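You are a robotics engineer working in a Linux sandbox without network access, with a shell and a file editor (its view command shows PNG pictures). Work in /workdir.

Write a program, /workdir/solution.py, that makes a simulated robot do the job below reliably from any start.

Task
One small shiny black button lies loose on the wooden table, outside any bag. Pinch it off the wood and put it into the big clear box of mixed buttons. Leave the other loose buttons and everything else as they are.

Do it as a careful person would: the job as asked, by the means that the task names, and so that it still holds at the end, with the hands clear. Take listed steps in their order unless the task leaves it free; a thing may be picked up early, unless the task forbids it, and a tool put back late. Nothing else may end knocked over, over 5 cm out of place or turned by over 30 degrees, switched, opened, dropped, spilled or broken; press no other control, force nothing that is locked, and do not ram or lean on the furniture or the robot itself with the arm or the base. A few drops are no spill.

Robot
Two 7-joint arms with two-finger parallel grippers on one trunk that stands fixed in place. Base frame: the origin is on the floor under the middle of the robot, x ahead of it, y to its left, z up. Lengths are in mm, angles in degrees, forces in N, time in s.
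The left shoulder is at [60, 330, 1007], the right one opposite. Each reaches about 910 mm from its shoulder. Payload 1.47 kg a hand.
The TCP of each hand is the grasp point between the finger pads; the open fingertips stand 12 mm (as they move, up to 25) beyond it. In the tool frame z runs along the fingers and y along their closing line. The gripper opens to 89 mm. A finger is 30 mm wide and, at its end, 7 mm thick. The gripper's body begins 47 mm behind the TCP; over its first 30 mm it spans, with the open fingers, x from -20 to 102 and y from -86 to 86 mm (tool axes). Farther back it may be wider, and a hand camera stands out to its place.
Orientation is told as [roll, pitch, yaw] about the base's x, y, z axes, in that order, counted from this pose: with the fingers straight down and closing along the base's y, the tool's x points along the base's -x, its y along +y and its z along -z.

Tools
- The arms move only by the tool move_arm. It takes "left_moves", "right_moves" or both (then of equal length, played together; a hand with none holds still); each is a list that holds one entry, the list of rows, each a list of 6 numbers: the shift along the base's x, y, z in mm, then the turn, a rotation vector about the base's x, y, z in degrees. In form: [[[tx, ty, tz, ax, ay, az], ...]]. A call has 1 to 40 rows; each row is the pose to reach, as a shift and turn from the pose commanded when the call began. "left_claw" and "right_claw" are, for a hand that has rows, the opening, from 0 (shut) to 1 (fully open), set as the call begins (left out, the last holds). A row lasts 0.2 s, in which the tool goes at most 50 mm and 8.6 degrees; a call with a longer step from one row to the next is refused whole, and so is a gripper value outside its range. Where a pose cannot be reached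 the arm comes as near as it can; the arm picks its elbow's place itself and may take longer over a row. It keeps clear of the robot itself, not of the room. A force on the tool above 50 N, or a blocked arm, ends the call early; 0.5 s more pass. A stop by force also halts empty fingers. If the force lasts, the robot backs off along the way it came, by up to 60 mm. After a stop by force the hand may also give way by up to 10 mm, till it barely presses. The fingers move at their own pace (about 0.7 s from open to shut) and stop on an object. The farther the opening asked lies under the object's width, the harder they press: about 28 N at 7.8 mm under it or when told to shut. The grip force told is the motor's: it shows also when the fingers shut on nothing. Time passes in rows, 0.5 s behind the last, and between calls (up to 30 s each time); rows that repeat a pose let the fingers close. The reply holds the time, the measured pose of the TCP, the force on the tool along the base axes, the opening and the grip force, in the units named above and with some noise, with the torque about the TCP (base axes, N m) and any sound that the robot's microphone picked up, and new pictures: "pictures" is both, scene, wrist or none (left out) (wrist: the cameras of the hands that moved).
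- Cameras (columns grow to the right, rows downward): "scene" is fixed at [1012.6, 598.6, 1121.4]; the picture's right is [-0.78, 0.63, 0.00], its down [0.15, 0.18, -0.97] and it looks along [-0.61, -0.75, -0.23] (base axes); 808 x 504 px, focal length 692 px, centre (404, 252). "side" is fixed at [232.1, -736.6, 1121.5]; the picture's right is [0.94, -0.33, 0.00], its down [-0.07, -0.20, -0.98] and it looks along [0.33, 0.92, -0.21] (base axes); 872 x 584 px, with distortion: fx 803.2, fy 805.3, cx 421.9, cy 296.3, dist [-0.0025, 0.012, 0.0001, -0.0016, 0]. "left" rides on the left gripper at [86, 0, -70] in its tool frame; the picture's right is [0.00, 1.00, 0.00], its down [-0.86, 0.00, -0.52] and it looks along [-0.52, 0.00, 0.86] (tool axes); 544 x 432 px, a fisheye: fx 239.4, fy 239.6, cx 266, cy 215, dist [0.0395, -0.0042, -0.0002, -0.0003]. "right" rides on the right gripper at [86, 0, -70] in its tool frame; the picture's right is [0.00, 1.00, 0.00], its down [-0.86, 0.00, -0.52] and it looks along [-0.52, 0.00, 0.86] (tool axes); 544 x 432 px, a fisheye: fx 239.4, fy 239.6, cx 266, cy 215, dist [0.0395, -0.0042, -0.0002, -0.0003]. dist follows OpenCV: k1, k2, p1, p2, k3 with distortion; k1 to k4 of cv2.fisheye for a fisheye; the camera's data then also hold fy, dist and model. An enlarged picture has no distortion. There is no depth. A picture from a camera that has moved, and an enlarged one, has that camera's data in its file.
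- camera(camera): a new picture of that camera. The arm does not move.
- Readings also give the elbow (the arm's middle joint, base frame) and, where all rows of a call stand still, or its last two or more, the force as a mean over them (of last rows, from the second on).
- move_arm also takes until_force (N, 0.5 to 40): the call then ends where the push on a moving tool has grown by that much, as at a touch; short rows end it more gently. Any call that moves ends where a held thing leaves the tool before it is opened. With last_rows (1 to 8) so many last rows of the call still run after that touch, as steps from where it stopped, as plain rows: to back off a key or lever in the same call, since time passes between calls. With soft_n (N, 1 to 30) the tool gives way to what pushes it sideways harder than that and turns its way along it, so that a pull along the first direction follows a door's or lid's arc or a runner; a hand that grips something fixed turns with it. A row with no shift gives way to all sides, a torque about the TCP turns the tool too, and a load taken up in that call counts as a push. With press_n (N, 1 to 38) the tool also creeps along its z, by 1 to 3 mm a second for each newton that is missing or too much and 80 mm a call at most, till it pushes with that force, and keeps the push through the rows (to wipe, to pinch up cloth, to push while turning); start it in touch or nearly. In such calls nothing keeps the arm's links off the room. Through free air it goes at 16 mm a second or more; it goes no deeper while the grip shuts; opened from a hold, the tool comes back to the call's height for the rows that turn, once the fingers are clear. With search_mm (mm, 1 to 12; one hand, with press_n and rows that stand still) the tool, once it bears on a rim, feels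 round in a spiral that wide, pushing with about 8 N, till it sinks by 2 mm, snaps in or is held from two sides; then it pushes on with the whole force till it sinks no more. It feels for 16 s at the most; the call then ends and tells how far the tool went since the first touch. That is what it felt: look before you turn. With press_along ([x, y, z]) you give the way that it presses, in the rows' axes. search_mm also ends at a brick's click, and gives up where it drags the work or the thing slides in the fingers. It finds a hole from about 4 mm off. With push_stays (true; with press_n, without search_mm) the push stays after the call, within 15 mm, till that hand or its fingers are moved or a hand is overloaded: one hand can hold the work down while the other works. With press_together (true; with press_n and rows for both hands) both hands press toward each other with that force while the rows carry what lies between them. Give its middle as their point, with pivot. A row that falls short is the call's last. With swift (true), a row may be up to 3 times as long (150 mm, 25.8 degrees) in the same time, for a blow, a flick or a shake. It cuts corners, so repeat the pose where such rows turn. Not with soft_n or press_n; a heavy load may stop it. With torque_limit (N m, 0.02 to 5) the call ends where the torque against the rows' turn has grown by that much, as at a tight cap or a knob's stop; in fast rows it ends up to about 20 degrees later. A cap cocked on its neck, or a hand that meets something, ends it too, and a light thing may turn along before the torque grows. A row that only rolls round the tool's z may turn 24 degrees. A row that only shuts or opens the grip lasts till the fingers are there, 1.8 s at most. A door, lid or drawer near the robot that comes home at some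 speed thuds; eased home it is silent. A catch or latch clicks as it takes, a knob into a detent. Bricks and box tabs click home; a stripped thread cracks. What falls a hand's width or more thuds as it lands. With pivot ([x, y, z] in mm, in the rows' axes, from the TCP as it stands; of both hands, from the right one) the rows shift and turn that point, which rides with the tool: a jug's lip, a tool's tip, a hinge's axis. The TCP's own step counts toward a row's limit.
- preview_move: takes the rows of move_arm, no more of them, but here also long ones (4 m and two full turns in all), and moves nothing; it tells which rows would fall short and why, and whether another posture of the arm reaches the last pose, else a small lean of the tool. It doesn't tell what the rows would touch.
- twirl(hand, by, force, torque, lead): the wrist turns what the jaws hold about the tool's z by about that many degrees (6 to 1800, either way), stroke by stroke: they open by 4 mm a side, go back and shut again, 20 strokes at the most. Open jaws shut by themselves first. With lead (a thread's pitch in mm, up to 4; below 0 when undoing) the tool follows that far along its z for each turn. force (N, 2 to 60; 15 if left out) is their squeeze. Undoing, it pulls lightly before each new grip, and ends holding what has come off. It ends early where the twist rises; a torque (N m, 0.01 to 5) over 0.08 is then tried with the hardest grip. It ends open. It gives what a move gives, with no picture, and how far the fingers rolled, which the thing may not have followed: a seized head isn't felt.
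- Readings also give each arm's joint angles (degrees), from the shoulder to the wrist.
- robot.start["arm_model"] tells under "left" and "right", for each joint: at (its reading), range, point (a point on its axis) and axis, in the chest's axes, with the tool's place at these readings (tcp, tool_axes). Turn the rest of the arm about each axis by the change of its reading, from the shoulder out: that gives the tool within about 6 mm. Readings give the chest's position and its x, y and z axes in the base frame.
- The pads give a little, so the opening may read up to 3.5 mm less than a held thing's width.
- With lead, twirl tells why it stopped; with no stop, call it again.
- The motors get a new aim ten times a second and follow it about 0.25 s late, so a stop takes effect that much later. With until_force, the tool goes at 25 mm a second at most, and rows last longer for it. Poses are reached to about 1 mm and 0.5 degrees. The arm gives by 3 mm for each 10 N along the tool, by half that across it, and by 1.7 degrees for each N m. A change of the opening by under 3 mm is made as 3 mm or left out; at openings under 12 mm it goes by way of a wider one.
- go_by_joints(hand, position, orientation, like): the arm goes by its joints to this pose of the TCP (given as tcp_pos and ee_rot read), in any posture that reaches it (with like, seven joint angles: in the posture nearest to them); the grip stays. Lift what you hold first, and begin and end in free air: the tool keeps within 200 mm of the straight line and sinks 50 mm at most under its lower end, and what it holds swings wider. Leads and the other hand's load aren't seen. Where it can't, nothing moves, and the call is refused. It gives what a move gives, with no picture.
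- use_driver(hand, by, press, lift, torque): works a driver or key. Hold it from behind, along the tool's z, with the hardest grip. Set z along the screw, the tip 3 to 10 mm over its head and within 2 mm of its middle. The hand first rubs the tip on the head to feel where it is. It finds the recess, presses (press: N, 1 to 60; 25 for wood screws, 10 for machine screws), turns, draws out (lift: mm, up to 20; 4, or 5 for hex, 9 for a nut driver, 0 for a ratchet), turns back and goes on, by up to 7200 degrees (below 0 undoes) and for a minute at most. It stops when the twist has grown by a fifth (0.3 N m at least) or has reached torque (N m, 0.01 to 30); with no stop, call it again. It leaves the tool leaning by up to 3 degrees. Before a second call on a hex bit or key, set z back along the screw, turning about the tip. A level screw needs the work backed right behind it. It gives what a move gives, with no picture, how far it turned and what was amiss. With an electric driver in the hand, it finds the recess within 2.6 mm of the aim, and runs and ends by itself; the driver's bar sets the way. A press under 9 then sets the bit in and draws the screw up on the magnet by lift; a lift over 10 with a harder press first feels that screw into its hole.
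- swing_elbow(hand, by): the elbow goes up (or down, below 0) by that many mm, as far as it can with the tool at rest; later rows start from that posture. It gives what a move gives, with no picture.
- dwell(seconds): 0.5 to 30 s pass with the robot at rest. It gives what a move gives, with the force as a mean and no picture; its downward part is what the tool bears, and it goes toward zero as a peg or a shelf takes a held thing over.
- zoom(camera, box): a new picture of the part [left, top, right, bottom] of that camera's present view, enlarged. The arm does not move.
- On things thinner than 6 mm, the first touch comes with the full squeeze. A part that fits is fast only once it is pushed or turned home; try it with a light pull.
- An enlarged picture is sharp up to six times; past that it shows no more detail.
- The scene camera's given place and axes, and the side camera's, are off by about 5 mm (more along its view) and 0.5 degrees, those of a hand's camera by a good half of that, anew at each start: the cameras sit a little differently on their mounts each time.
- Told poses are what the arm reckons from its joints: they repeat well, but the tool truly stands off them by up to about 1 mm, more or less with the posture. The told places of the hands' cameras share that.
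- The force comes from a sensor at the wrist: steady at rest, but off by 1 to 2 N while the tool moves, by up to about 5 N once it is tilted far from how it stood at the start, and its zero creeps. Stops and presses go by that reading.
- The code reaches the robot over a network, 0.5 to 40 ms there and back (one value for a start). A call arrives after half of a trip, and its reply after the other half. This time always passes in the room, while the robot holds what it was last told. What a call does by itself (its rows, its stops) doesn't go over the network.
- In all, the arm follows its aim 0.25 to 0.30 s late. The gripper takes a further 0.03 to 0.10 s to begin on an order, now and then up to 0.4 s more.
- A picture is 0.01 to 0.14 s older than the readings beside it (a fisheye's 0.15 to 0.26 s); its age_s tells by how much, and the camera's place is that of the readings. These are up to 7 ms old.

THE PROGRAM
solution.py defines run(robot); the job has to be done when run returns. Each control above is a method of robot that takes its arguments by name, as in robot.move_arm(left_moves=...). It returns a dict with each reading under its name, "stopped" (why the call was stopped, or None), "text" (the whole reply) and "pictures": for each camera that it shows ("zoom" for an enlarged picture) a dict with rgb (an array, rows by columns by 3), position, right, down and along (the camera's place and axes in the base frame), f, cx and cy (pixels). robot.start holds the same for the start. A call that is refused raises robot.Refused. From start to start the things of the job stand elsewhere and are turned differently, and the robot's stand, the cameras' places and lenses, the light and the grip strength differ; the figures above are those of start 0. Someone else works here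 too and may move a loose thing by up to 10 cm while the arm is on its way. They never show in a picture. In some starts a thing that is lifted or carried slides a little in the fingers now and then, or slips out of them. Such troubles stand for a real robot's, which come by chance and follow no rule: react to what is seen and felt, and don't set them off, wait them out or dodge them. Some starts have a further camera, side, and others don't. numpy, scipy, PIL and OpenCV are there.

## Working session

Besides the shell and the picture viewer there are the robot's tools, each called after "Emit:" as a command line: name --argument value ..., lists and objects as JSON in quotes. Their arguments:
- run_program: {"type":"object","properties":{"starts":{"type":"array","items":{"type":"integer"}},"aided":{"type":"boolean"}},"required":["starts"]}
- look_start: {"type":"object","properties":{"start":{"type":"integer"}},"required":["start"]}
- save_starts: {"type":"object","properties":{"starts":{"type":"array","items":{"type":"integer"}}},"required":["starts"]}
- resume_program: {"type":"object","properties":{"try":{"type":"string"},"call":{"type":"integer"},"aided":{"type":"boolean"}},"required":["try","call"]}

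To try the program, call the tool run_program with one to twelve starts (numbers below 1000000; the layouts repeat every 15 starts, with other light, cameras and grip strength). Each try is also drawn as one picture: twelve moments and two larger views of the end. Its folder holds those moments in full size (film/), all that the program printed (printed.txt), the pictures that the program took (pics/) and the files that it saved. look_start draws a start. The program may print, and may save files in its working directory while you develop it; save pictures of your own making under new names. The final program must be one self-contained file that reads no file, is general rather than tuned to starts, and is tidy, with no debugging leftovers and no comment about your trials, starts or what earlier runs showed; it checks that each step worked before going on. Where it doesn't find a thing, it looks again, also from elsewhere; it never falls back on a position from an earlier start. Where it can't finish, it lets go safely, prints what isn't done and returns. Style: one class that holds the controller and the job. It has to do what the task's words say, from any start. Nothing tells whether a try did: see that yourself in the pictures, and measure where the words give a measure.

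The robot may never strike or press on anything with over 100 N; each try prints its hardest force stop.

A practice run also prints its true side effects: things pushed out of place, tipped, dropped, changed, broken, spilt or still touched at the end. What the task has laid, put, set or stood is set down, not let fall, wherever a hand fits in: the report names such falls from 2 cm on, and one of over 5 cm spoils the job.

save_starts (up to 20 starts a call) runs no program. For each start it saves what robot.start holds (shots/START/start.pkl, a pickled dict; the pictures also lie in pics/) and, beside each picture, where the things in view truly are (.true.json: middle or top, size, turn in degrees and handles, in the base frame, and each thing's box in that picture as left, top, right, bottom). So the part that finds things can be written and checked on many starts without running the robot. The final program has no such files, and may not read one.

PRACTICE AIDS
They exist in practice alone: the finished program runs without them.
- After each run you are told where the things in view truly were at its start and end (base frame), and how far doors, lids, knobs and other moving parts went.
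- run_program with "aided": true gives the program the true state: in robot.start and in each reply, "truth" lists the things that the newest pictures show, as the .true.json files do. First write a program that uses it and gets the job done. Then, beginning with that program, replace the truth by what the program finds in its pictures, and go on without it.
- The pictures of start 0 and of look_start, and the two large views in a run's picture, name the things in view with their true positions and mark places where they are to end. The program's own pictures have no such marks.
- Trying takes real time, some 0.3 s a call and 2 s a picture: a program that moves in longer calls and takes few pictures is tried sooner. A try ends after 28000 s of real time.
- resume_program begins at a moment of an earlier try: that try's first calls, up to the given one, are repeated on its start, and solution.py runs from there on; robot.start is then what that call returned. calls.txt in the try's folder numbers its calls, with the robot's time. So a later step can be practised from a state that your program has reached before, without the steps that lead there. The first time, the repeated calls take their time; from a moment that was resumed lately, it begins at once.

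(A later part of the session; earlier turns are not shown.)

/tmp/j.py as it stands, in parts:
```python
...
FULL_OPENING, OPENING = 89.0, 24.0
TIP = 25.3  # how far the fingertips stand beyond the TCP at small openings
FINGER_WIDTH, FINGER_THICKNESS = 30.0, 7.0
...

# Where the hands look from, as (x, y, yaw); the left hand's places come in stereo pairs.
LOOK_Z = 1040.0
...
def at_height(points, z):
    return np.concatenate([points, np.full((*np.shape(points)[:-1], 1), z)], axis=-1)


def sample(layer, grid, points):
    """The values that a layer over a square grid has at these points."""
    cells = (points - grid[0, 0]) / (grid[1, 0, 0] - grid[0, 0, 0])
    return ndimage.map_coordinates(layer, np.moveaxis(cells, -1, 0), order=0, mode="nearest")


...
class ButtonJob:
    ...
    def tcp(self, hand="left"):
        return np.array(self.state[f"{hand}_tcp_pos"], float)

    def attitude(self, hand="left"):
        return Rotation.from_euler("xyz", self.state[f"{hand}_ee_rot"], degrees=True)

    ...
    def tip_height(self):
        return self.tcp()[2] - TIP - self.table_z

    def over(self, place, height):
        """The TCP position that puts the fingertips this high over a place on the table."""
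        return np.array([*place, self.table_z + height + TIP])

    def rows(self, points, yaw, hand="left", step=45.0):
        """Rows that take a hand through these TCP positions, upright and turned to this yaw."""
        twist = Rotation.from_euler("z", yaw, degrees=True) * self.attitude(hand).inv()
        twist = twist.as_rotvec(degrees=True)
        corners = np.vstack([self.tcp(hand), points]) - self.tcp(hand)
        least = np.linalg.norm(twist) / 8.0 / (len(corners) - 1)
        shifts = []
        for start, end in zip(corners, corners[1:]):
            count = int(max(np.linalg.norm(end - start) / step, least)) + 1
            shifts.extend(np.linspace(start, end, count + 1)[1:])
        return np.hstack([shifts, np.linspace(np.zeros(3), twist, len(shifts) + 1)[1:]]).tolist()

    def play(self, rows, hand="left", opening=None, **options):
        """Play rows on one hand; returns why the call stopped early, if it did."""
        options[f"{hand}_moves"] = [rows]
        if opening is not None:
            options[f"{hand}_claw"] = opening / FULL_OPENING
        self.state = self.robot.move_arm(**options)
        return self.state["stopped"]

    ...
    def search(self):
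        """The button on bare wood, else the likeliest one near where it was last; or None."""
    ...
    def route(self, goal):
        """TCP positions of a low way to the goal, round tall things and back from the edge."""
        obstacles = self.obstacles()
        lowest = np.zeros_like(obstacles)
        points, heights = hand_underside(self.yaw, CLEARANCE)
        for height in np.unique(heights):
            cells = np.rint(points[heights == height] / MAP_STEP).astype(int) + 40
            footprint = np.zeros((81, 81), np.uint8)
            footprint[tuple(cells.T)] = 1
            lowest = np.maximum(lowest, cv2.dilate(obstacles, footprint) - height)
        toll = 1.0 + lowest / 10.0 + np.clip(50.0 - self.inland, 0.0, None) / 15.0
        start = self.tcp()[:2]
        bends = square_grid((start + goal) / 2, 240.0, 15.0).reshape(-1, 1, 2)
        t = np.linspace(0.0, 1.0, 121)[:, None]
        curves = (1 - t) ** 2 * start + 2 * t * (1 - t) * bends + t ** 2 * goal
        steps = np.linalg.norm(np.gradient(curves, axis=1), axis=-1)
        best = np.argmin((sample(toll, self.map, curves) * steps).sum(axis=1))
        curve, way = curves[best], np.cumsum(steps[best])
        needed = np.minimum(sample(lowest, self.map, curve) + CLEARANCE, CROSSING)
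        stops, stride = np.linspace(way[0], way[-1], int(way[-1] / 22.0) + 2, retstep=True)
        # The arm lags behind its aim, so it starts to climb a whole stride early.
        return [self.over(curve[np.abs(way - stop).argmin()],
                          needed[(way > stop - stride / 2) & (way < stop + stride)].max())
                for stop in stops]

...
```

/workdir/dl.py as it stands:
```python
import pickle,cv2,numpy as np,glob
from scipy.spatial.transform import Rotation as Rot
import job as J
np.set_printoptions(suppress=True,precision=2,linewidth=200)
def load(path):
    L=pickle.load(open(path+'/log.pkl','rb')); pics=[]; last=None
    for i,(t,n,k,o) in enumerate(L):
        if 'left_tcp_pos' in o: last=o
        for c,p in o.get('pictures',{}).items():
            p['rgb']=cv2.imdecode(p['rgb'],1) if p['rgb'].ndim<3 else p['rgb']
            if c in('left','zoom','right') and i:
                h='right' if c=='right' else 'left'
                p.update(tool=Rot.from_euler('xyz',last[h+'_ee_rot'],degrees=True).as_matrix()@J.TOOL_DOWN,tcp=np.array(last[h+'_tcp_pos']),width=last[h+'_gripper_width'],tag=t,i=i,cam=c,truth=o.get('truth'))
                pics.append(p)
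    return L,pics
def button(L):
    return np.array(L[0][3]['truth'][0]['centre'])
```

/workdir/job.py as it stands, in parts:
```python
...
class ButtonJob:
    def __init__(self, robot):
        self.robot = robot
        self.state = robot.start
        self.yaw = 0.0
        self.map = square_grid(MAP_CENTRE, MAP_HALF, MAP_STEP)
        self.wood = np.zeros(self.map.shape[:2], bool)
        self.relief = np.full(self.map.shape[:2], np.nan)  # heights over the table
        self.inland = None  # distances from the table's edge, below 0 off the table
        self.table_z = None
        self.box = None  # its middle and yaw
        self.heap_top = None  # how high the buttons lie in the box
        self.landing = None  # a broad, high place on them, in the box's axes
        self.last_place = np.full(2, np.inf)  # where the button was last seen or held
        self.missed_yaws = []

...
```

```bash
cd /workdir; grep -v "enlarge zoom" runs/016_start4/log.txt | cut -c1-260 | tail -50
```

```text
73 search/sightings/look_from/look camera  None       [([696.0, 134.0, 742.0], 0)]
   >> seen [{'place': array([694.9, 134.9]), 'width': np.float64(11.216332719174696), 'axis': array([0.2, 1. ]), 'free': np.float64(0.9887005649717514), 'on_wood': np.False_}]
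79 search/sightings/look_from/travel move_arm 11 82.2  [619.4, -0.5, 1039.5] 9.8 [0.7, 0.2, -0.2] 24.0 0.2 
80 search/sightings/look_from/look dwell  83.2  [619.5, -0.2, 1039.9] 9.9 [0.3, 0.2, -0.2] 24.0 0.1 
81 search/sightings/look_from/look camera  None       [([696.0, 134.0, 742.0], 0)]
88 search/sightings/look_from/travel move_arm 3 85.6  [500.3, -0.7, 1040.5] 10.1 [0.5, 0.2, -0.2] 24.0 0.1 
89 search/sightings/look_from/look dwell  86.6  [500.4, -1.1, 1040.3] 10.0 [0.5, 0.3, -0.2] 24.0 0.0 
90 search/sightings/look_from/look camera  None       [([696.0, 134.0, 742.0], 0)]
97 w/pinch/travel move_arm 9 89.8  [744.0, 130.2, 887.2] 10.0 [0.1, 0.3, -0.3] 24.0 0.0 
98 w/pinch/look dwell  90.8  [743.7, 130.2, 886.4] 10.0 [0.5, 0.1, -0.4] 24.0 0.1 
99 w/pinch/look camera  None       [([696.0, 134.0, 742.0], 0)]
   >> seen [{'place': array([698.3, 132.7]), 'width': np.float64(12.065578499192737), 'axis': array([-0.,  1.]), 'free': np.float64(1.0), 'on_wood': np.False_}]
   >> plan_pinch (65, 1) 
101 w/pinch/straddle/travel move_arm 7 92.9  [699.3, 133.0, 863.4] 65.1 [0.4, 0.3, -0.1] 24.0 0.0 
102 w/pinch/straddle/feel_down move_arm 31 98.7 stopped in row 27 (left hand): the force on the tool changed by as much as  [699.3, 133.2, 766.0] 65.0 [0.6, 0.3, 0.3] 24.0 0.1 
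103 w/pinch/straddle/look dwell  99.8  [699.2, 133.2, 766.1] 65.0 [0.6, 0.3, 0.1] 24.0 0.2 
104 w/pinch/straddle/look camera  None       [([696.0, 134.0, 742.0], 0)]
   >> between_jaws [2.5 3.8] 
106 w/pinch/straddle/travel move_arm 2 100.8  [694.9, 133.5, 782.7] 65.0 [0.6, 0.5, -0.3] 24.0 0.0 
107 w/pinch/straddle/feel_down move_arm 11 102.5 stopped in row 6 (left hand): the force on the tool changed by as much as w [695.8, 133.7, 766.4] 65.0 [0.6, 0.0, 0.8] 24.0 0.1 
108 w/pinch/straddle/look dwell  103.5  [695.7, 133.7, 766.4] 65.0 [0.6, 0.1, 0.8] 24.0 0.0 
109 w/pinch/straddle/look camera  None       [([696.0, 134.0, 742.0], 0)]
   >> between_jaws [ 1.  -0.2] 
111 w/pinch/stay move_arm 1 104.3  [695.9, 133.6, 766.4] 65.0 [0.4, 0.3, 1.7] 24.0 0.0 
112 w/pinch/stay move_arm 4 106.1  [695.7, 133.4, 766.3] 65.0 [-0.3, 0.7, 3.5] 12.0 26.2 
   >> pinch True h=-0 w=12.0 out=40 heap=70.0
113 w/carry/follow_box/look dwell  107.1  [695.7, 133.4, 766.3] 65.0 [-0.3, 0.5, 3.7] 12.0 25.7 
114 w/carry/follow_box/look camera  None       [([695.0, 132.0, 746.0], 16)]
   >> fit_box (np.float32(0.75246364), array([713., -74.]), -44) 
   >> route [[696.0, 133.0, 792.0], [716.0, 124.0, 808.0], [732.0, 113.0, 808.0], [746.0, 96.0, 816.0], [756.0, 76.0, 851.0], [760.0, 57.0, 851.0], [761.0, 35.0, 851.0], [759.0, 15.0, 851.0], [754.0, -7.0, 851.0], [749.0, -26.0, 851.0], [742.0, -45.0, 846.0], 
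115 w/carry move_arm 12 110.7  [743.3, 97.9, 813.9] 65.0 [0.5, 0.5, -0.1] 12.0 25.6 
116 w/carry/follow_box/look dwell  111.7  [743.2, 98.2, 814.9] 65.0 [0.4, 0.4, -0.3] 12.0 26.2 
117 w/carry/follow_box/look camera  None       [([743.0, 97.0, 795.0], 16)]
   >> fit_box (np.float32(0.73885846), array([713., -74.]), -44) 
   >> route [[743.0, 98.0, 800.0], [763.0, 91.0, 800.0], [774.0, 74.0, 816.0], [775.0, 52.0, 851.0], [772.0, 32.0, 851.0], [766.0, 11.0, 851.0], [759.0, -9.0, 851.0], [752.0, -27.0, 851.0], [742.0, -48.0, 846.0], [733.0, -66.0, 846.0]] 
118 w/carry move_arm 10 114.0  [745.1, 97.3, 800.1] 65.0 [0.4, 0.2, 0.0] 12.0 25.9 
119 w/carry/follow_box/look dwell  115.0  [745.2, 97.4, 800.3] 65.0 [0.5, 0.1, -0.4] 12.0 25.7 
120 w/carry/follow_box/look camera  None       [([745.0, 96.0, 780.0], 16)]
   >> fit_box (np.float32(0.7463851), array([713., -74.]), -44) 
   >> route [[745.0, 97.0, 800.0], [761.0, 85.0, 816.0], [768.0, 67.0, 851.0], [769.0, 47.0, 851.0], [767.0, 28.0, 851.0], [762.0, 8.0, 851.0], [756.0, -10.0, 851.0], [748.0, -31.0, 851.0], [741.0, -48.0, 846.0], [733.0, -66.0, 846.0]] 
121 w/carry move_arm 10 117.2  [744.9, 97.5, 801.1] 65.0 [0.5, 0.3, 0.0] 12.0 26.4 
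122 w/carry/follow_box/look dwell  118.2  [744.9, 97.5, 801.2] 65.0 [0.9, 0.3, -0.2] 12.0 26.2 
123 w/carry/follow_box/look camera  None       [([745.0, 96.0, 781.0], 16)]
   >> fit_box (np.float32(0.7456273), array([713., -74.]), -44) 
   >> route [[745.0, 98.0, 800.0], [727.0, 107.0, 800.0], [710.0, 118.0, 792.0], [698.0, 134.0, 792.0]] 
124 back_out move_arm 4 121.6  [697.9, 132.3, 792.3] 65.0 [0.6, 0.5, -0.1] 12.0 26.6 
125 back_out/feel_down move_arm 12 123.8 stopped in row 9 (left hand): the force on the tool changed by as much as w [698.8, 132.1, 766.3] 65.0 [0.4, 0.3, 0.1] 12.0 26.6 
126 back_out/let_go/stay move_arm 5 125.6  [698.8, 132.0, 766.4] 65.0 [0.3, 0.4, 0.1] 23.7 0.0 
127 back_out/let_go/rise move_arm 9 128.0  [698.2, 132.5, 790.1] 65.0 [0.6, 0.2, -0.2] 23.7 0.1 
128 back_out/let_go/rise move_arm 2 129.1  [698.0, 132.1, 869.7] 65.0 [0.6, 0.2, 0.1] 23.7 0.0 
```

View /workdir/runs/016_start4/film.png

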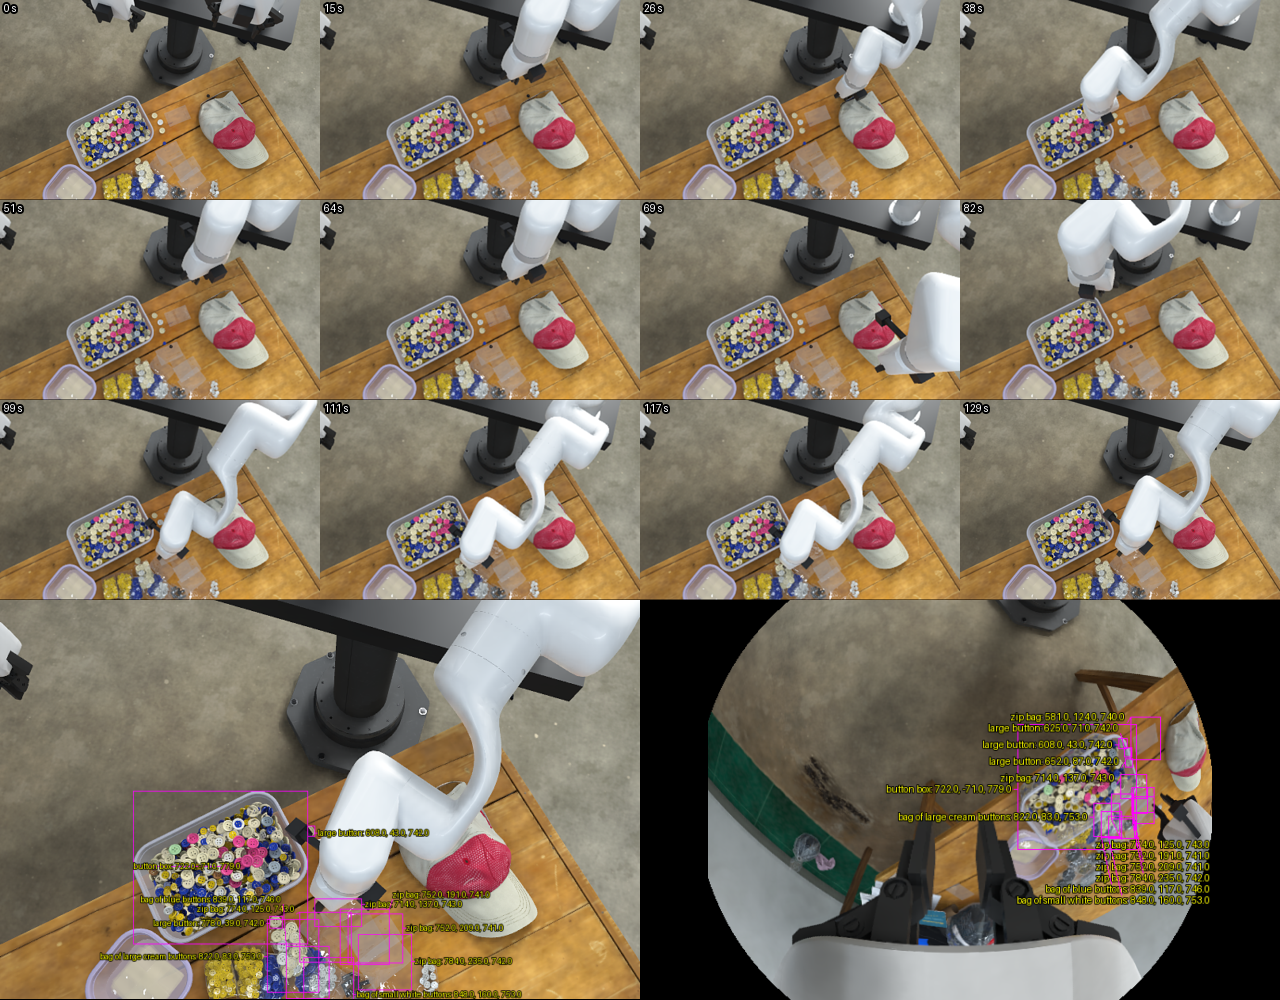

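```bash
cd /workdir; python - <<'EOF'
from dl import *
L,P=load('runs/016_start4')
for i in (112,115,118):
    print(i,L[i][3]['text']); print()
print(L[0][3].keys())
EOF
```

```text
112 time_s: 106.1
left_tcp_pos: [695.7, 133.4, 766.3]
left_ee_rot: [-0.1, 0.1, 65.0]
left_contact_force: [-0.3, 0.7, 3.5]
left_mean force: [0.37, 0.31, 3.07]
left_wrist_torque: [-0.03, 0.08, 0.01]
left_gripper_width: 12.0
left_gripper_force: 26.2
left_joint angles: [16.1, 52.3, 1.5, 72.5, -1.4, 55.2, -97.1]
left_elbow: [313.2, 255.0, 1145.1]
right_tcp_pos: [620.0, -350.1, 1100.0]
right_ee_rot: [-0.1, -0.1, 5.2]
right_contact_force: [0.1, 0.2, -0.1]
right_mean force: [-0.05, 0.25, 0.02]
right_wrist_torque: [-0.02, 0.01, 0.0]
right_gripper_width: 23.7
right_gripper_force: 0.1
right_joint angles: [-38.4, 25.1, 51.7, 71.1, -19.6, 92.4, -175.6]
right_elbow: [206.0, -393.0, 1259.1]
left joints allow a turn about the tool's z of: [90.0, -300.0]
chest position: [-0.2, -0.1, 1007.0]
chest axes: [[1.0, 0.0, 0.0001], [0.0, 1.0, 0.0], [-0.0001, 0.0, 1.0]]

115 time_s: 110.7
left_tcp_pos: [743.3, 97.9, 813.9]
left_ee_rot: [0.0, 0.1, 65.0]
left_contact_force: [0.5, 0.5, -0.1]
left_wrist_torque: [-0.07, 0.07, 0.0]
left_gripper_width: 12.0
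left_gripper_force: 25.6
left_joint angles: [18.2, 72.0, 2.0, 28.6, -1.8, 79.4, -95.9]
left_elbow: [340.0, 236.1, 1048.0]
left hand out of reach, approached as far as the arm can: row 5 (row 5: the arm is stretched; short by 42.0 mm and 0.0 degrees)
right_tcp_pos: [620.1, -350.1, 1099.9]
right_ee_rot: [-0.1, -0.1, 5.2]
right_contact_force: [0.3, 0.2, 0.2]
right_wrist_torque: [-0.03, 0.05, -0.01]
right_gripper_width: 23.7
right_gripper_force: 0.1
right_joint angles: [-38.4, 25.1, 51.7, 71.1, -19.6, 92.4, -175.6]
right_elbow: [206.0, -393.0, 1259.1]
left joints allow a turn about the tool's z of: [80.0, -280.0]
chest position: [-0.1, -0.1, 1007.0]
chest axes: [[1.0, 0.0, 0.0], [0.0, 1.0, 0.0], [0.0, 0.0, 1.0]]

118 time_s: 114.0
left_tcp_pos: [745.1, 97.3, 800.1]
left_ee_rot: [0.0, 0.1, 65.0]
left_contact_force: [0.4, 0.2, 0.0]
left_wrist_torque: [-0.03, 0.05, 0.0]
left_gripper_width: 12.0
left_gripper_force: 25.9
left_joint angles: [18.5, 77.8, 1.4, 20.2, -1.3, 82.0, -96.1]
left_elbow: [341.9, 234.0, 1018.1]
left hand out of reach, approached as far as the arm can: row 2 (row 2: the arm is stretched; short by 19.0 mm and 0.0 degrees)
right_tcp_pos: [620.1, -350.0, 1099.9]
right_ee_rot: [-0.1, -0.1, 5.2]
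right_contact_force: [0.2, 0.1, 0.2]
right_wrist_torque: [-0.02, 0.03, 0.0]
right_gripper_width: 23.7
right_gripper_force: 0.0
right_joint angles: [-38.4, 25.1, 51.7, 71.1, -19.6, 92.4, -175.6]
right_elbow: [205.9, -392.9, 1258.9]
left joints allow a turn about the tool's z of: [80.0, -280.0]
chest position: [-0.1, -0.1, 1007.0]
chest axes: [[1.0, 0.0, 0.0], [0.0, 1.0, 0.0], [0.0, 0.0, 1.0]]

dict_keys(['stopped', 'text', 'time_s', 'left_tcp_pos', 'left_ee_rot', 'left_contact_force', 'left_wrist_torque', 'left_gripper_width', 'left_gripper_force', 'left_joint angles', 'left_elbow', 'right_tcp_pos', 'right_ee_rot', 'right_contact_force', 'right_wrist_torque', 'right_gripper_width', 'right_gripper_force', 'right_joint angles', 'right_elbow', "left joints allow a turn about the tool's z of", 'chest position', 'chest axes', 'truth', 'pictures', 'arm_model'])
```

```bash
cd /workdir; python - <<'EOF'
from dl import *
import os,re
for r in sorted(glob.glob('runs/01[2345]*')):
    L=pickle.load(open(r+'/log.pkl','rb'))
    box=[t for t in L[0][3]['truth'] if t['name']=='button box'][0]['centre']
    for i,(t,n,k,o) in enumerate(L):
        if 'out of reach' in o.get('text','') or 'short by' in o.get('text',''):
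            p=np.array(o['left_tcp_pos'])
            print(r[5:],i,t,p,round(np.hypot(p[0]-60,p[1]-330)),o['left_ee_rot'],re.search(r'row \d+ \(.*',o['text'])[0][:90])
    rel=[o for t,n,k,o in L if 'set_down/let_go/stay' in t]
    if rel:
        p=np.array(rel[-1]['left_tcp_pos']); print('   ',r[5:],box,'release',p,round(np.hypot(p[0]-60,p[1]-330)),rel[-1]['left_ee_rot'],rel[-1]['left_joint angles'])
import pprint; pprint.pprint(L[0][3]['arm_model']['left'])
EOF
```

```text
    014_start23 [722.0, 0.0, 779.0] release [676.8  54.  816. ] 676 [-0.1, 0.0, 45.0] [21.5, 50.7, 4.3, 66.8, -3.7, 62.5, -109.2]
    014_start26 [722.0, -70.0, 779.0] release [668.6 -20.  812. ] 702 [-0.2, 0.2, 45.3] [26.7, 59.2, 6.3, 52.6, -5.6, 68.3, -102.6]
    014_start27 [722.0, -70.0, 779.0] release [658.1 -28.4 815.1] 697 [0.0, -0.1, 45.0] [28.4, 57.3, 5.1, 55.2, -4.7, 67.5, -102.1]
    014_start29 [722.0, -71.0, 779.0] release [657.  -28.1 817.8] 696 [0.0, 0.0, 45.0] [27.7, 57.1, 6.4, 55.3, -5.8, 67.9, -101.6]
    014_start30 [652.0, -70.0, 779.0] release [598.3 -12.2 815.8] 638 [0.0, 0.0, 45.1] [20.4, 43.2, 16.4, 81.7, -13.3, 57.0, -95.0]
    014_start31 [652.0, -70.0, 779.0] release [607.9 -11.3 818.6] 646 [0.2, 0.2, 30.2] [26.1, 43.9, 8.1, 78.6, -6.4, 58.2, -114.4]
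    014_start32 [722.0, -71.0, 779.0] release [663.6 -28.  816.7] 702 [-0.1, 0.0, 45.0] [28.5, 58.9, 4.5, 52.1, -4.1, 69.0, -102.7]
    014_start4 [722.0, -71.0, 779.0] release [662.  -21.4 817.7] 697 [0.2, 0.1, 45.1] [24.9, 57.9, 10.7, 54.2, -9.7, 68.8, -100.7]
    015_start13 [687.0, -106.0, 779.0] release [649.1 -74.4 838.8] 715 [0.1, 0.0, 45.4] [32.5, 65.3, 5.9, 37.0, -5.5, 78.0, -98.5]
    015_start30 [652.0, -70.0, 779.0] release [613.6 -38.8 837.2] 665 [-0.1, 0.0, 44.7] [36.1, 46.5, -3.8, 70.7, 3.1, 62.8, -103.3]
    015_start31 [652.0, -70.0, 779.0] release [620.1 -35.4 838.3] 669 [0.1, 0.0, 45.0] [32.0, 47.4, 1.8, 68.7, -1.5, 63.9, -101.1]
    015_start33 [687.0, -35.0, 779.0] release [652.7  -8.4 838.9] 683 [0.2, 0.4, 45.3] [32.5, 51.7, -5.1, 61.3, 4.6, 67.5, -107.2]
    015_start35 [722.0, 0.0, 779.0] release [691.1  31.1 839.9] 698 [0.1, 0.2, 45.1] [20.9, 57.0, 9.0, 52.1, -7.8, 71.6, -106.5]
    015_start36 [687.0, -35.0, 779.0] release [652.2  -5.9 839.1] 681 [-0.1, 0.0, 40.0] [31.2, 50.7, -2.8, 63.0, 2.4, 66.3, -111.5]
015_start37 30 w/carry [681.7 -30.3 843.7] 719 [0.1, 0.0, 45.0] row 19 (row 19: the arm is stretched; short by 13.0 mm and 0.0 degrees)
015_start37 36 w/set_down/let_go/rise [680.1 -29.5 862.9] 717 [-0.1, 0.0, 45.0] row 1 (row 1: the arm is stretched; short by 6.0 mm and 0.0 degrees)
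    015_start37 [722.0, -71.0, 779.0] release [681.8 -30.2 839. ] 719 [0.0, 0.0, 45.0] [29.9, 68.8, 0.5, 30.4, -0.5, 80.8, -104.8]
015_start4 118 w/pinch/travel [742.8 128.7 889.9] 712 [-0.2, 0.0, 9.9] row 8 (row 8: the arm is stretched; short by 7.0 mm and 0.0 degrees)
015_start4 222 w/pinch/travel [741.5 126.3 891.3] 711 [0.1, 0.0, 10.1] row 8 (row 8: the arm is stretched; short by 11.0 mm and 0.0 degrees)
015_start4 321 w/pinch/travel [740.5 125.  893.3] 711 [0.1, 0.0, 10.2] row 8 (row 8: the arm is stretched; short by 13.0 mm and 0.0 degrees)
015_start4 419 w/pinch/travel [742.1 126.1 892.8] 712 [0.0, -0.2, 10.0] row 8 (row 8: the arm is stretched; short by 11.0 mm and 0.0 degrees)
015_start4 518 w/pinch/travel [739.6 125.  893.5] 710 [0.0, 0.2, 10.0] row 8 (row 8: the arm is stretched; short by 14.0 mm and 0.0 degrees)
015_start4 618 w/pinch/travel [742.4 126.8 891.1] 712 [-0.1, -0.2, 10.2] row 8 (row 8: the arm is stretched; short by 11.0 mm and 0.0 degrees)
015_start4 716 w/pinch/travel [742.4 127.4 891.7] 712 [-0.1, -0.1, 10.2] row 8 (row 8: the arm is stretched; short by 10.0 mm and 0.0 degrees)
015_start4 815 w/pinch/travel [742.5 127.6 892.2] 712 [0.0, -0.2, 10.2] row 8 (row 8: the arm is stretched; short by 10.0 mm and 0.0 degrees)
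015_start4 914 w/pinch/travel [742.7 127.9 892.3] 712 [0.0, -0.3, 10.2] row 8 (row 8: the arm is stretched; short by 11.0 mm and 0.0 degrees)
015_start4 1015 w/pinch/travel [740.  126.2 893.6] 710 [0.2, -0.1, 10.0] row 8 (row 8: the arm is stretched; short by 14.0 mm and 0.0 degrees)
015_start4 1113 w/pinch/travel [741.4 127.8 891.5] 711 [-0.1, 0.0, 10.2] row 8 (row 8: the arm is stretched; short by 12.0 mm and 0.0 degrees)
{'at': [94.73, -34.1, -51.01, 105.77, -26.0, 96.6, -134.09],
 'axis': [[0.0, 0.0, -1.0],
          [0.9966, -0.0825, 0.0],
          [-0.0463, -0.5588, -0.828],
          [0.6802, 0.5894, -0.4358],
          [-0.6915, 0.7133, -0.1145],
          [0.718, 0.696, -0.0004],
          [0.0006, -0.0001, 1.0]],
 'point': [[60.0, 330.0, 0.0],
           [60.0, 330.0, 0.0],
           [73.6, 493.7, 242.6],
           [112.0, 463.1, 261.1],
           [367.7, 248.2, 369.5],
           [367.7, 248.2, 369.5],
           [420.5, 193.6, 272.5]],
 'range': [[-175.0, 175.0],
           [-116.0, 118.0],
           [-175.0, 175.0],
           [-3.0, 181.0],
           [-175.0, 175.0],
           [-95.0, 178.0],
           [-175.0, 175.0]],
 'slides': [False, False, False, False, False, False, False],
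 'tcp': [420.4, 193.7, 122.7],
 'tool_axes': [[-1.0, -0.0004, 0.0006],
               [-0.0004, 1.0, 0.0001],
               [-0.0006, 0.0001, -1.0]]}
```

```bash
cd /workdir; python - <<'EOF'
s=open('job.py').read()
def rep(a,b):
    global s
    assert s.count(a)==1,a
    s=s.replace(a,b)
rep('''# Where the hands look from''','''# The arms.
SHOULDERS = {"left": (60.0, 330.0), "right": (60.0, -330.0)}
UPRIGHT_REACH = 705.0  # how far from its shoulder an arm holds the tool upright
HAND_LENGTH = 220.0  # reach gained for each radian that the tool leans out

# Where the hands look from''')
rep('''def sample(layer''','''def lean(places, hand="left"):
    """Rotation vectors (radians) that lean the tool out as far as it takes to reach places."""
    outward = np.asarray(places)[..., :2] - SHOULDERS[hand]
    distance = np.linalg.norm(outward, axis=-1, keepdims=True)
    angle = np.clip((distance - UPRIGHT_REACH) / HAND_LENGTH, 0.0, 0.7)
    return angle * np.cross(at_height(outward / distance, 0.0), [0.0, 0.0, 1.0])


def tip_drop(place):
    """How far the lower fingertip hangs under the TCP at this place."""
    angle = np.linalg.norm(lean(place))
    return TIP * np.cos(angle) + (OPENING / 2 + FINGER_THICKNESS) * np.sin(angle)


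def sample(layer''')
rep('''        return self.tcp()[2] - TIP - self.table_z
''','''        return self.tcp()[2] - tip_drop(self.tcp()) - self.table_z
''')
rep('''self.table_z + height + TIP])''','''self.table_z + height + tip_drop(place)])''')
a=s.index('        """Rows that take a hand'); b=s.index('    def play(')
s=s[:a]+'''        """Rows that take a hand through these TCP positions, fingers down, at this yaw."""
        twist = Rotation.from_euler("z", yaw, degrees=True) * self.attitude(hand).inv()
        rows = [np.zeros(6)]
        for point in np.reshape(points, (-1, 3)):
            swing = (Rotation.from_rotvec(lean(point, hand)) * twist).as_rotvec(degrees=True)
            goal = np.array([point - self.tcp(hand), swing]).ravel()
            way, angle = np.linalg.norm((goal - rows[-1]).reshape(2, 3), axis=1)
            rows.extend(np.linspace(rows[-1], goal, int(max(way / step, angle / 8.0)) + 2)[1:])
        return np.array(rows[1:]).tolist()

'''+s[b:]
rep('''        start = self.tcp()[:2]
        bends''','''        toll += 20.0 * np.linalg.norm(lean(self.map), axis=-1)
        start = self.tcp()[:2]
        bends''')
open('job.py','w').write(s)
EOF
sed 's/self.last_place = np.full(2, np.inf)/self.last_place = np.array([638.0, 17.0])/' job.py > /tmp/j.py; cat /tmp/j.py devwrap.py > solution.py
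```

```text
(no output)
```

Emit:
resume_program --try "015_start4" --call 41 --aided true

```text
start 4: the program ran to its end; ended at 141 s after 133 calls; force stops 0; side effects: small button was let fall 3 cm into its place; picture: runs/017_start4/film.png
truly, at the start (base frame, mm): small button middle [474.0, 209.0, 741.0], turned -42.0 degrees; button box middle [722.0, -71.0, 779.0], turned -44.0 degrees; large button middle [608.0, 43.0, 742.0], turned 52.0 degrees; large button middle [625.0, 71.0, 742.0], turned 12.0 degrees; baseball cap middle [578.0, 316.0, 768.0]; zip bag middle [581.0, 124.0, 740.0]; large button middle [652.0, 87.0, 742.0], turned -28.0 degrees; small button middle [692.0, 108.0, 741.0], turned 79.0 degrees
truly, at the end (base frame, mm): button box middle [722.0, -71.0, 779.0], turned -44.0 degrees; zip bag middle [581.0, 124.0, 740.0]; baseball cap middle [578.0, 316.0, 768.0]; large button middle [625.0, 71.0, 742.0], turned 12.0 degrees; large button middle [608.0, 43.0, 742.0], turned 52.0 degrees; large button middle [652.0, 87.0, 742.0], turned -28.0 degrees; small button middle [691.0, 108.0, 741.0], turned 80.0 degrees; zip bag middle [717.0, 134.0, 742.0]; zip bag middle [752.0, 191.0, 741.0]; zip bag middle [752.0, 209.0, 741.0]; zip bag middle [776.0, 124.0, 743.0]; zip bag middle [784.0, 235.0, 742.0]; large button middle [778.0, 39.0, 742.0], turned 110.0 degrees; bag of large cream buttons middle [822.0, 83.0, 753.0], turned -45.0 degrees; bag of a few white buttons middle [803.0, 285.0, 743.0], turned -45.0 degrees; bag of blue buttons middle [839.0, 117.0, 746.0], turned -45.0 degrees
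Done: the black button is in the box.
pinch:ok carry:ok set_down:ok(70) table_is_clear:ok
```

```bash
cd /workdir; grep -v "enlarge zoom" runs/017_start4/log.txt | cut -c1-330 | tail -28; grep "table_is_clear.*zoom" runs/017_start4/log.txt | tail -2 | cut -c1-200
```

```text
   >> between_jaws [0.8 3.2] 
106 w/pinch/straddle/travel move_arm 2 102.5  [694.1, 130.5, 782.4] 59.7 [0.5, 0.2, 0.1] 24.0 0.0 
107 w/pinch/straddle/feel_down move_arm 11 104.3 stopped in row 7 (left hand): the force on the tool changed by as much as w [694.4, 130.6, 766.4] 59.9 [0.7, 0.5, 0.8] 24.0 0.0 
108 w/pinch/straddle/look dwell  105.3  [694.5, 130.6, 766.5] 59.9 [0.7, 0.3, 0.1] 24.0 0.1 
109 w/pinch/straddle/look camera  None       [([697.0, 133.0, 742.0], 0)]
   >> between_jaws [-1.8 -0.8] 
111 w/pinch/stay move_arm 1 106.1  [694.6, 130.6, 766.4] 60.0 [0.4, 0.4, 1.7] 24.0 0.1 
112 w/pinch/stay move_arm 4 107.9  [694.6, 130.6, 766.3] 59.9 [-0.2, 0.7, 3.4] 11.5 25.9 
   >> pinch True h=-0 w=11.5 out=37 heap=70.0
113 w/carry/follow_box/look dwell  108.9  [694.6, 130.6, 766.3] 59.9 [0.1, 0.5, 3.4] 11.5 25.9 
114 w/carry/follow_box/look camera  None       [([696.0, 133.0, 746.0], 12)]
   >> fit_box (np.float32(0.7533853), array([713., -74.]), -44) 
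   >> route [[695.0, 131.0, 792.0], [697.0, 111.0, 851.0], [699.0, 90.0, 851.0], [702.0, 70.0, 851.0], [704.0, 51.0, 851.0], [707.0, 32.0, 852.0], [711.0, 10.0, 853.0], [714.0, -9.0, 849.0], [719.0, -29.0, 850.0], [724.0, -48.0, 851.0], [733.0, -66.0, 851.0]] 
115 w/carry move_arm 12 113.0  [732.4, -66.3, 849.9] 60.2 [0.5, 0.3, -0.1] 11.5 26.4 
116 w/carry/follow_box/look dwell  114.0  [732.4, -66.3, 849.9] 60.1 [0.6, 0.6, -0.2] 11.5 26.4 
117 w/carry/follow_box/look camera  None       [([740.0, -68.0, 830.0], 23)]
   >> fit_box (np.float32(0.6570212), array([713., -74.]), -44) 
   >> carry True h=79 w=11.5 out=-78 heap=70.0
118 w/set_down/feel_down move_arm 1 115.9  [732.2, -66.2, 846.7] 60.1 [0.6, 0.5, -0.1] 11.5 26.3 
119 w/set_down/let_go/stay move_arm 5 117.6  [732.3, -65.9, 847.1] 60.2 [0.7, 0.5, 0.0] 23.7 0.1 
120 w/set_down/let_go/rise move_arm 9 120.0  [732.1, -66.3, 871.8] 59.6 [0.7, 0.3, -0.1] 23.7 0.1 
121 w/set_down/let_go/rise move_arm 1 120.7  [732.1, -66.6, 873.7] 60.2 [0.7, 0.5, -0.2] 23.7 0.1 
   >> set_down True h=102 w=23.7 out=-79 heap=70.0
122 w/table_is_clear dwell  136.2  [732.1, -66.5, 873.5] 60.1 [0.8, 0.2, -0.2] 23.7 0.1 
123 w/table_is_clear/look_from/travel move_arm 8 139.2  [530.1, 150.3, 1039.8] 45.2 [0.5, 0.4, 0.0] 23.7 0.1 
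124 w/table_is_clear/look_from/look dwell  140.2  [530.2, 150.3, 1039.8] 45.2 [0.6, 0.4, 0.0] 23.7 0.0 
125 w/table_is_clear/look_from/look camera  None       [([740.0, -60.0, 787.0], 60)]
   >> table_is_clear True h=273 w=23.7 out=161 heap=70.0
132 w/table_is_clear/<genexpr>/scan/w/buttons_on_table/enlarge zoom  None       [([740.0, -60.0, 787.0], 60)]
133 w/table_is_clear/<genexpr>/scan/w/buttons_on_table/enlarge zoom  None       [([740.0, -60.0, 787.0], 60)]
```

View /workdir/runs/017_start4/film.png

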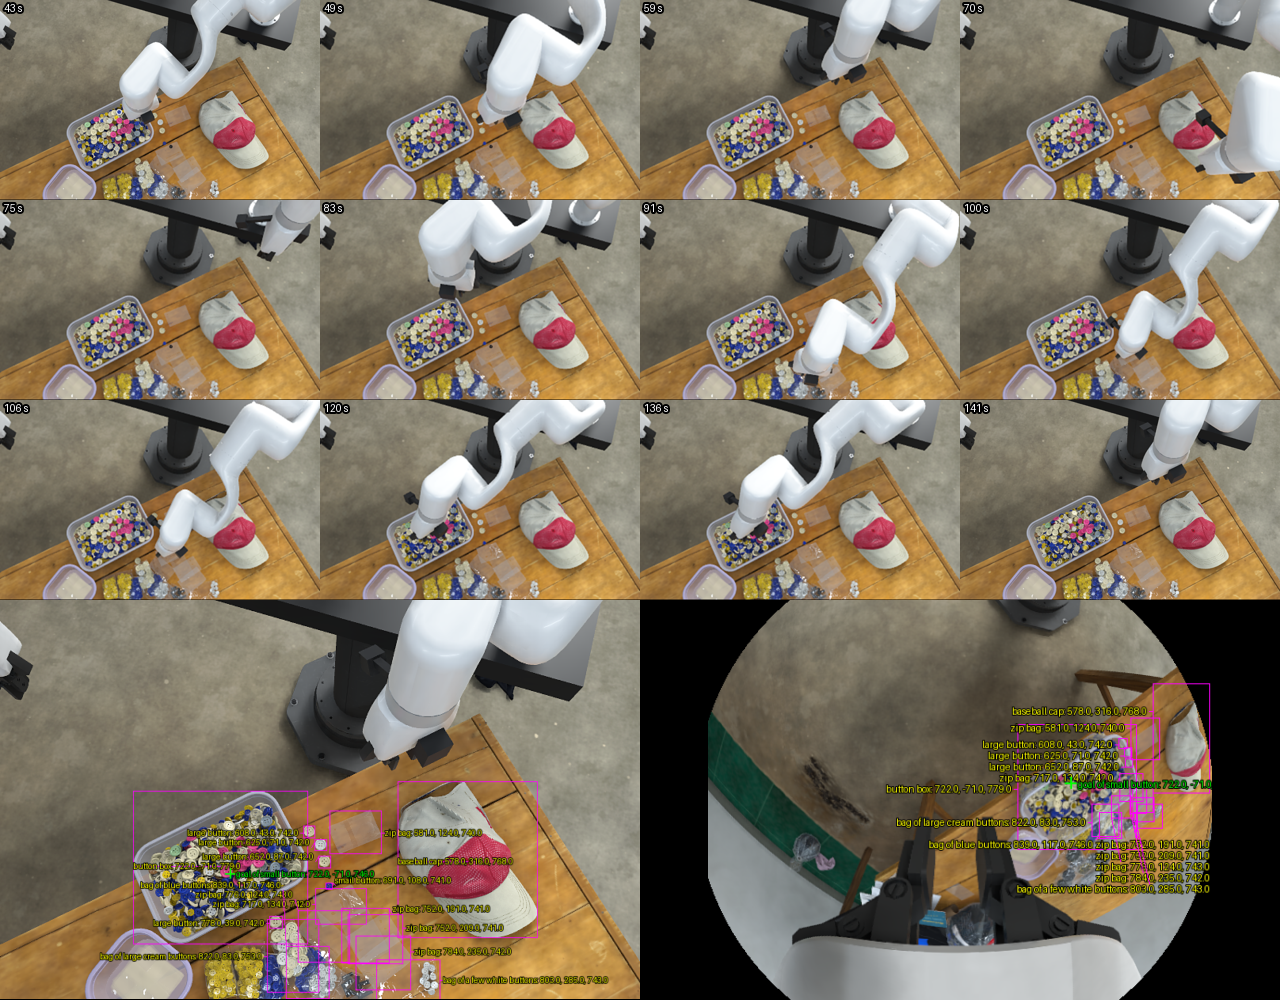

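```bash
cd /workdir; cat job.py devwrap.py > solution.py
```

```text
(no output)
```

Emit:
run_program --starts '[30,37,13,35,39]' --aided true

```text
start 30: the program ran to its end; ended at 69 s after 48 calls; force stops 0; side effects: button black does not stay where it was left; picture: runs/018_start30/film.png
truly, at the start (base frame, mm): small button middle [443.0, 164.0, 741.0], turned 13.0 degrees; button box middle [652.0, -70.0, 779.0], turned -44.0 degrees; large button middle [538.0, 44.0, 742.0], turned 52.0 degrees; baseball cap middle [507.0, 317.0, 768.0]; large button middle [554.0, 71.0, 742.0], turned 12.0 degrees; large button middle [581.0, 87.0, 742.0], turned -28.0 degrees; zip bag middle [511.0, 124.0, 740.0]; small button middle [621.0, 109.0, 741.0], turned 79.0 degrees; large button middle [708.0, 40.0, 742.0], turned 110.0 degrees
truly, at the end (base frame, mm): small button middle [655.0, -71.0, 799.0], turned 16.0 degrees; button box middle [652.0, -70.0, 779.0], turned -44.0 degrees; zip bag middle [511.0, 124.0, 740.0]; large button middle [581.0, 87.0, 742.0], turned -28.0 degrees; large button middle [554.0, 71.0, 742.0], turned 12.0 degrees; baseball cap middle [507.0, 317.0, 768.0]; small button middle [621.0, 109.0, 741.0], turned 79.0 degrees; large button middle [538.0, 44.0, 742.0], turned 52.0 degrees; zip bag middle [649.0, 133.0, 741.0]; zip bag middle [681.0, 191.0, 740.0]; zip bag middle [681.0, 209.0, 741.0]; zip bag middle [705.0, 124.0, 743.0]; zip bag middle [713.0, 235.0, 742.0]; large button middle [708.0, 40.0, 742.0], turned 110.0 degrees; bag of large cream buttons middle [751.0, 84.0, 753.0], turned -45.0 degrees; bag of blue buttons middle [769.0, 117.0, 746.0], turned -45.0 degrees
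Done: the black button is in the box.
pinch:ok carry:ok set_down:ok(70) table_is_clear:ok

start 37: the program ran to its end; ended at 68 s after 48 calls; force stops 0; side effects: small button was let fall 3 cm into its place; picture: runs/018_start37/film.png
truly, at the start (base frame, mm): small button middle [407.0, 206.0, 741.0], turned -171.0 degrees; button box middle [722.0, -71.0, 779.0], turned -44.0 degrees; baseball cap middle [578.0, 316.0, 768.0]
truly, at the end (base frame, mm): small button middle [717.0, -22.0, 789.0], turned -127.0 degrees; button box middle [722.0, -71.0, 779.0], turned -44.0 degrees; zip bag middle [581.0, 124.0, 740.0]; baseball cap middle [578.0, 316.0, 768.0]; large button middle [625.0, 71.0, 742.0], turned 12.0 degrees; large button middle [608.0, 43.0, 742.0], turned 52.0 degrees; large button middle [652.0, 87.0, 742.0], turned -28.0 degrees; small button middle [692.0, 108.0, 741.0], turned 79.0 degrees; zip bag middle [720.0, 133.0, 741.0]; zip bag middle [752.0, 191.0, 740.0]; zip bag middle [752.0, 209.0, 741.0]; zip bag middle [776.0, 124.0, 743.0]; zip bag middle [784.0, 235.0, 742.0]; large button middle [778.0, 39.0, 742.0], turned 110.0 degrees; bag of large cream buttons middle [822.0, 83.0, 753.0], turned -45.0 degrees; bag of a few white buttons middle [803.0, 285.0, 743.0], turned -45.0 degrees
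Done: the black button is in the box.
pinch:ok carry:ok set_down:ok(68) table_is_clear:ok

start 13: the program ran to its end; ended at 64 s after 43 calls; force stops 0; side effects: none; picture: runs/018_start13/film.png
truly, at the start (base frame, mm): small button middle [401.0, 169.0, 741.0], turned -130.0 degrees; button box middle [687.0, -106.0, 779.0], turned -44.0 degrees; baseball cap middle [542.0, 281.0, 768.0]; zip bag middle [546.0, 89.0, 740.0]; large button middle [590.0, 36.0, 742.0], turned 12.0 degrees; large button middle [573.0, 8.0, 742.0], turned 52.0 degrees; large button middle [616.0, 52.0, 742.0], turned -28.0 degrees; small button middle [656.0, 73.0, 741.0], turned 79.0 degrees; zip bag middle [685.0, 98.0, 741.0]; zip bag middle [716.0, 174.0, 741.0]; zip bag middle [716.0, 156.0, 740.0]; zip bag middle [748.0, 200.0, 742.0]
truly, at the end (base frame, mm): small button middle [698.0, -101.0, 800.0], turned -147.0 degrees; button box middle [687.0, -106.0, 779.0], turned -44.0 degrees; baseball cap middle [542.0, 281.0, 768.0]; zip bag middle [546.0, 89.0, 740.0]; large button middle [590.0, 36.0, 742.0], turned 12.0 degrees; large button middle [616.0, 52.0, 742.0], turned -28.0 degrees; large button middle [573.0, 8.0, 742.0], turned 52.0 degrees; small button middle [656.0, 73.0, 741.0], turned 79.0 degrees; zip bag middle [685.0, 98.0, 741.0]; zip bag middle [716.0, 174.0, 741.0]; zip bag middle [716.0, 156.0, 740.0]; zip bag middle [741.0, 89.0, 743.0]; zip bag middle [748.0, 200.0, 742.0]; bag of a few white buttons middle [767.0, 250.0, 743.0], turned -45.0 degrees; large button middle [743.0, 4.0, 742.0], turned 110.0 degrees; bag of large cream buttons middle [787.0, 48.0, 753.0], turned -45.0 degrees
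Done: the black button is in the box.
pinch:ok carry:ok set_down:ok(66) table_is_clear:ok

start 35: the program ran to its end; ended at 74 s after 46 calls; force stops 0; side effects: small button was let fall 4 cm into its place; picture: runs/018_start35/film.png
truly, at the start (base frame, mm): small button middle [415.0, 275.0, 741.0], turned 134.0 degrees; button box middle [722.0, 0.0, 779.0], turned -44.0 degrees; baseball cap middle [577.0, 387.0, 768.0]; zip bag middle [581.0, 195.0, 740.0]; large button middle [625.0, 142.0, 742.0], turned 12.0 degrees; large button middle [652.0, 158.0, 742.0], turned -28.0 degrees; zip bag middle [752.0, 280.0, 741.0]; small button middle [692.0, 179.0, 741.0], turned 79.0 degrees; large button middle [608.0, 114.0, 742.0], turned 52.0 degrees; zip bag middle [720.0, 204.0, 741.0]; zip bag middle [752.0, 262.0, 740.0]; zip bag middle [783.0, 306.0, 742.0]; bag of a few white buttons middle [802.0, 356.0, 743.0], turned -45.0 degrees; zip bag middle [776.0, 195.0, 743.0]
truly, at the end (base frame, mm): small button middle [747.0, 14.0, 790.0], turned 120.0 degrees; button box middle [722.0, 0.0, 779.0], turned -44.0 degrees; zip bag middle [581.0, 195.0, 740.0]; large button middle [608.0, 114.0, 742.0], turned 52.0 degrees; large button middle [625.0, 142.0, 742.0], turned 12.0 degrees; large button middle [652.0, 158.0, 742.0], turned -28.0 degrees; small button middle [692.0, 179.0, 741.0], turned 79.0 degrees; baseball cap middle [577.0, 387.0, 768.0]; zip bag middle [720.0, 204.0, 741.0]; zip bag middle [776.0, 195.0, 743.0]; zip bag middle [752.0, 262.0, 740.0]; large button middle [778.0, 110.0, 742.0], turned 110.0 degrees; zip bag middle [752.0, 280.0, 741.0]; bag of large cream buttons middle [822.0, 154.0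, 753.0], turned -45.0 degrees; zip bag middle [783.0, 306.0, 742.0]; bag of blue buttons middle [839.0, 188.0, 746.0], turned -45.0 degrees
Done: the black button is in the box.
pinch:ok carry:ok set_down:ok(70) table_is_clear:ok

start 39: the program ran to its end; ended at 67 s after 47 calls; force stops 0; side effects: small button was let fall 3 cm into its place; picture: runs/018_start39/film.png
truly, at the start (base frame, mm): small button middle [421.0, 159.0, 741.0], turned 60.0 degrees; button box middle [722.0, -71.0, 779.0], turned -44.0 degrees; baseball cap middle [578.0, 316.0, 768.0]; zip bag middle [581.0, 124.0, 740.0]; large button middle [625.0, 71.0, 742.0], turned 12.0 degrees; large button middle [608.0, 43.0, 742.0], turned 52.0 degrees; large button middle [652.0, 87.0, 742.0], turned -28.0 degrees; small button middle [692.0, 108.0, 741.0], turned 79.0 degrees; zip bag middle [720.0, 133.0, 741.0]
truly, at the end (base frame, mm): small button middle [733.0, -66.0, 796.0], turned -178.0 degrees; button box middle [722.0, -71.0, 779.0], turned -44.0 degrees; zip bag middle [581.0, 124.0, 740.0]; baseball cap middle [578.0, 316.0, 768.0]; large button middle [625.0, 71.0, 742.0], turned 12.0 degrees; large button middle [608.0, 43.0, 742.0], turned 52.0 degrees; large button middle [652.0, 87.0, 742.0], turned -28.0 degrees; small button middle [692.0, 108.0, 741.0], turned 79.0 degrees; zip bag middle [720.0, 133.0, 741.0]; zip bag middle [752.0, 191.0, 740.0]; zip bag middle [752.0, 209.0, 741.0]; zip bag middle [776.0, 124.0, 743.0]; zip bag middle [784.0, 235.0, 742.0]; large button middle [778.0, 39.0, 742.0], turned 110.0 degrees; bag of large cream buttons middle [822.0, 83.0, 753.0], turned -45.0 degrees; bag of a few white buttons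 middle [803.0, 285.0, 743.0], turned -45.0 degrees
Done: the black button is in the box.
pinch:ok carry:ok set_down:ok(73) table_is_clear:ok
```

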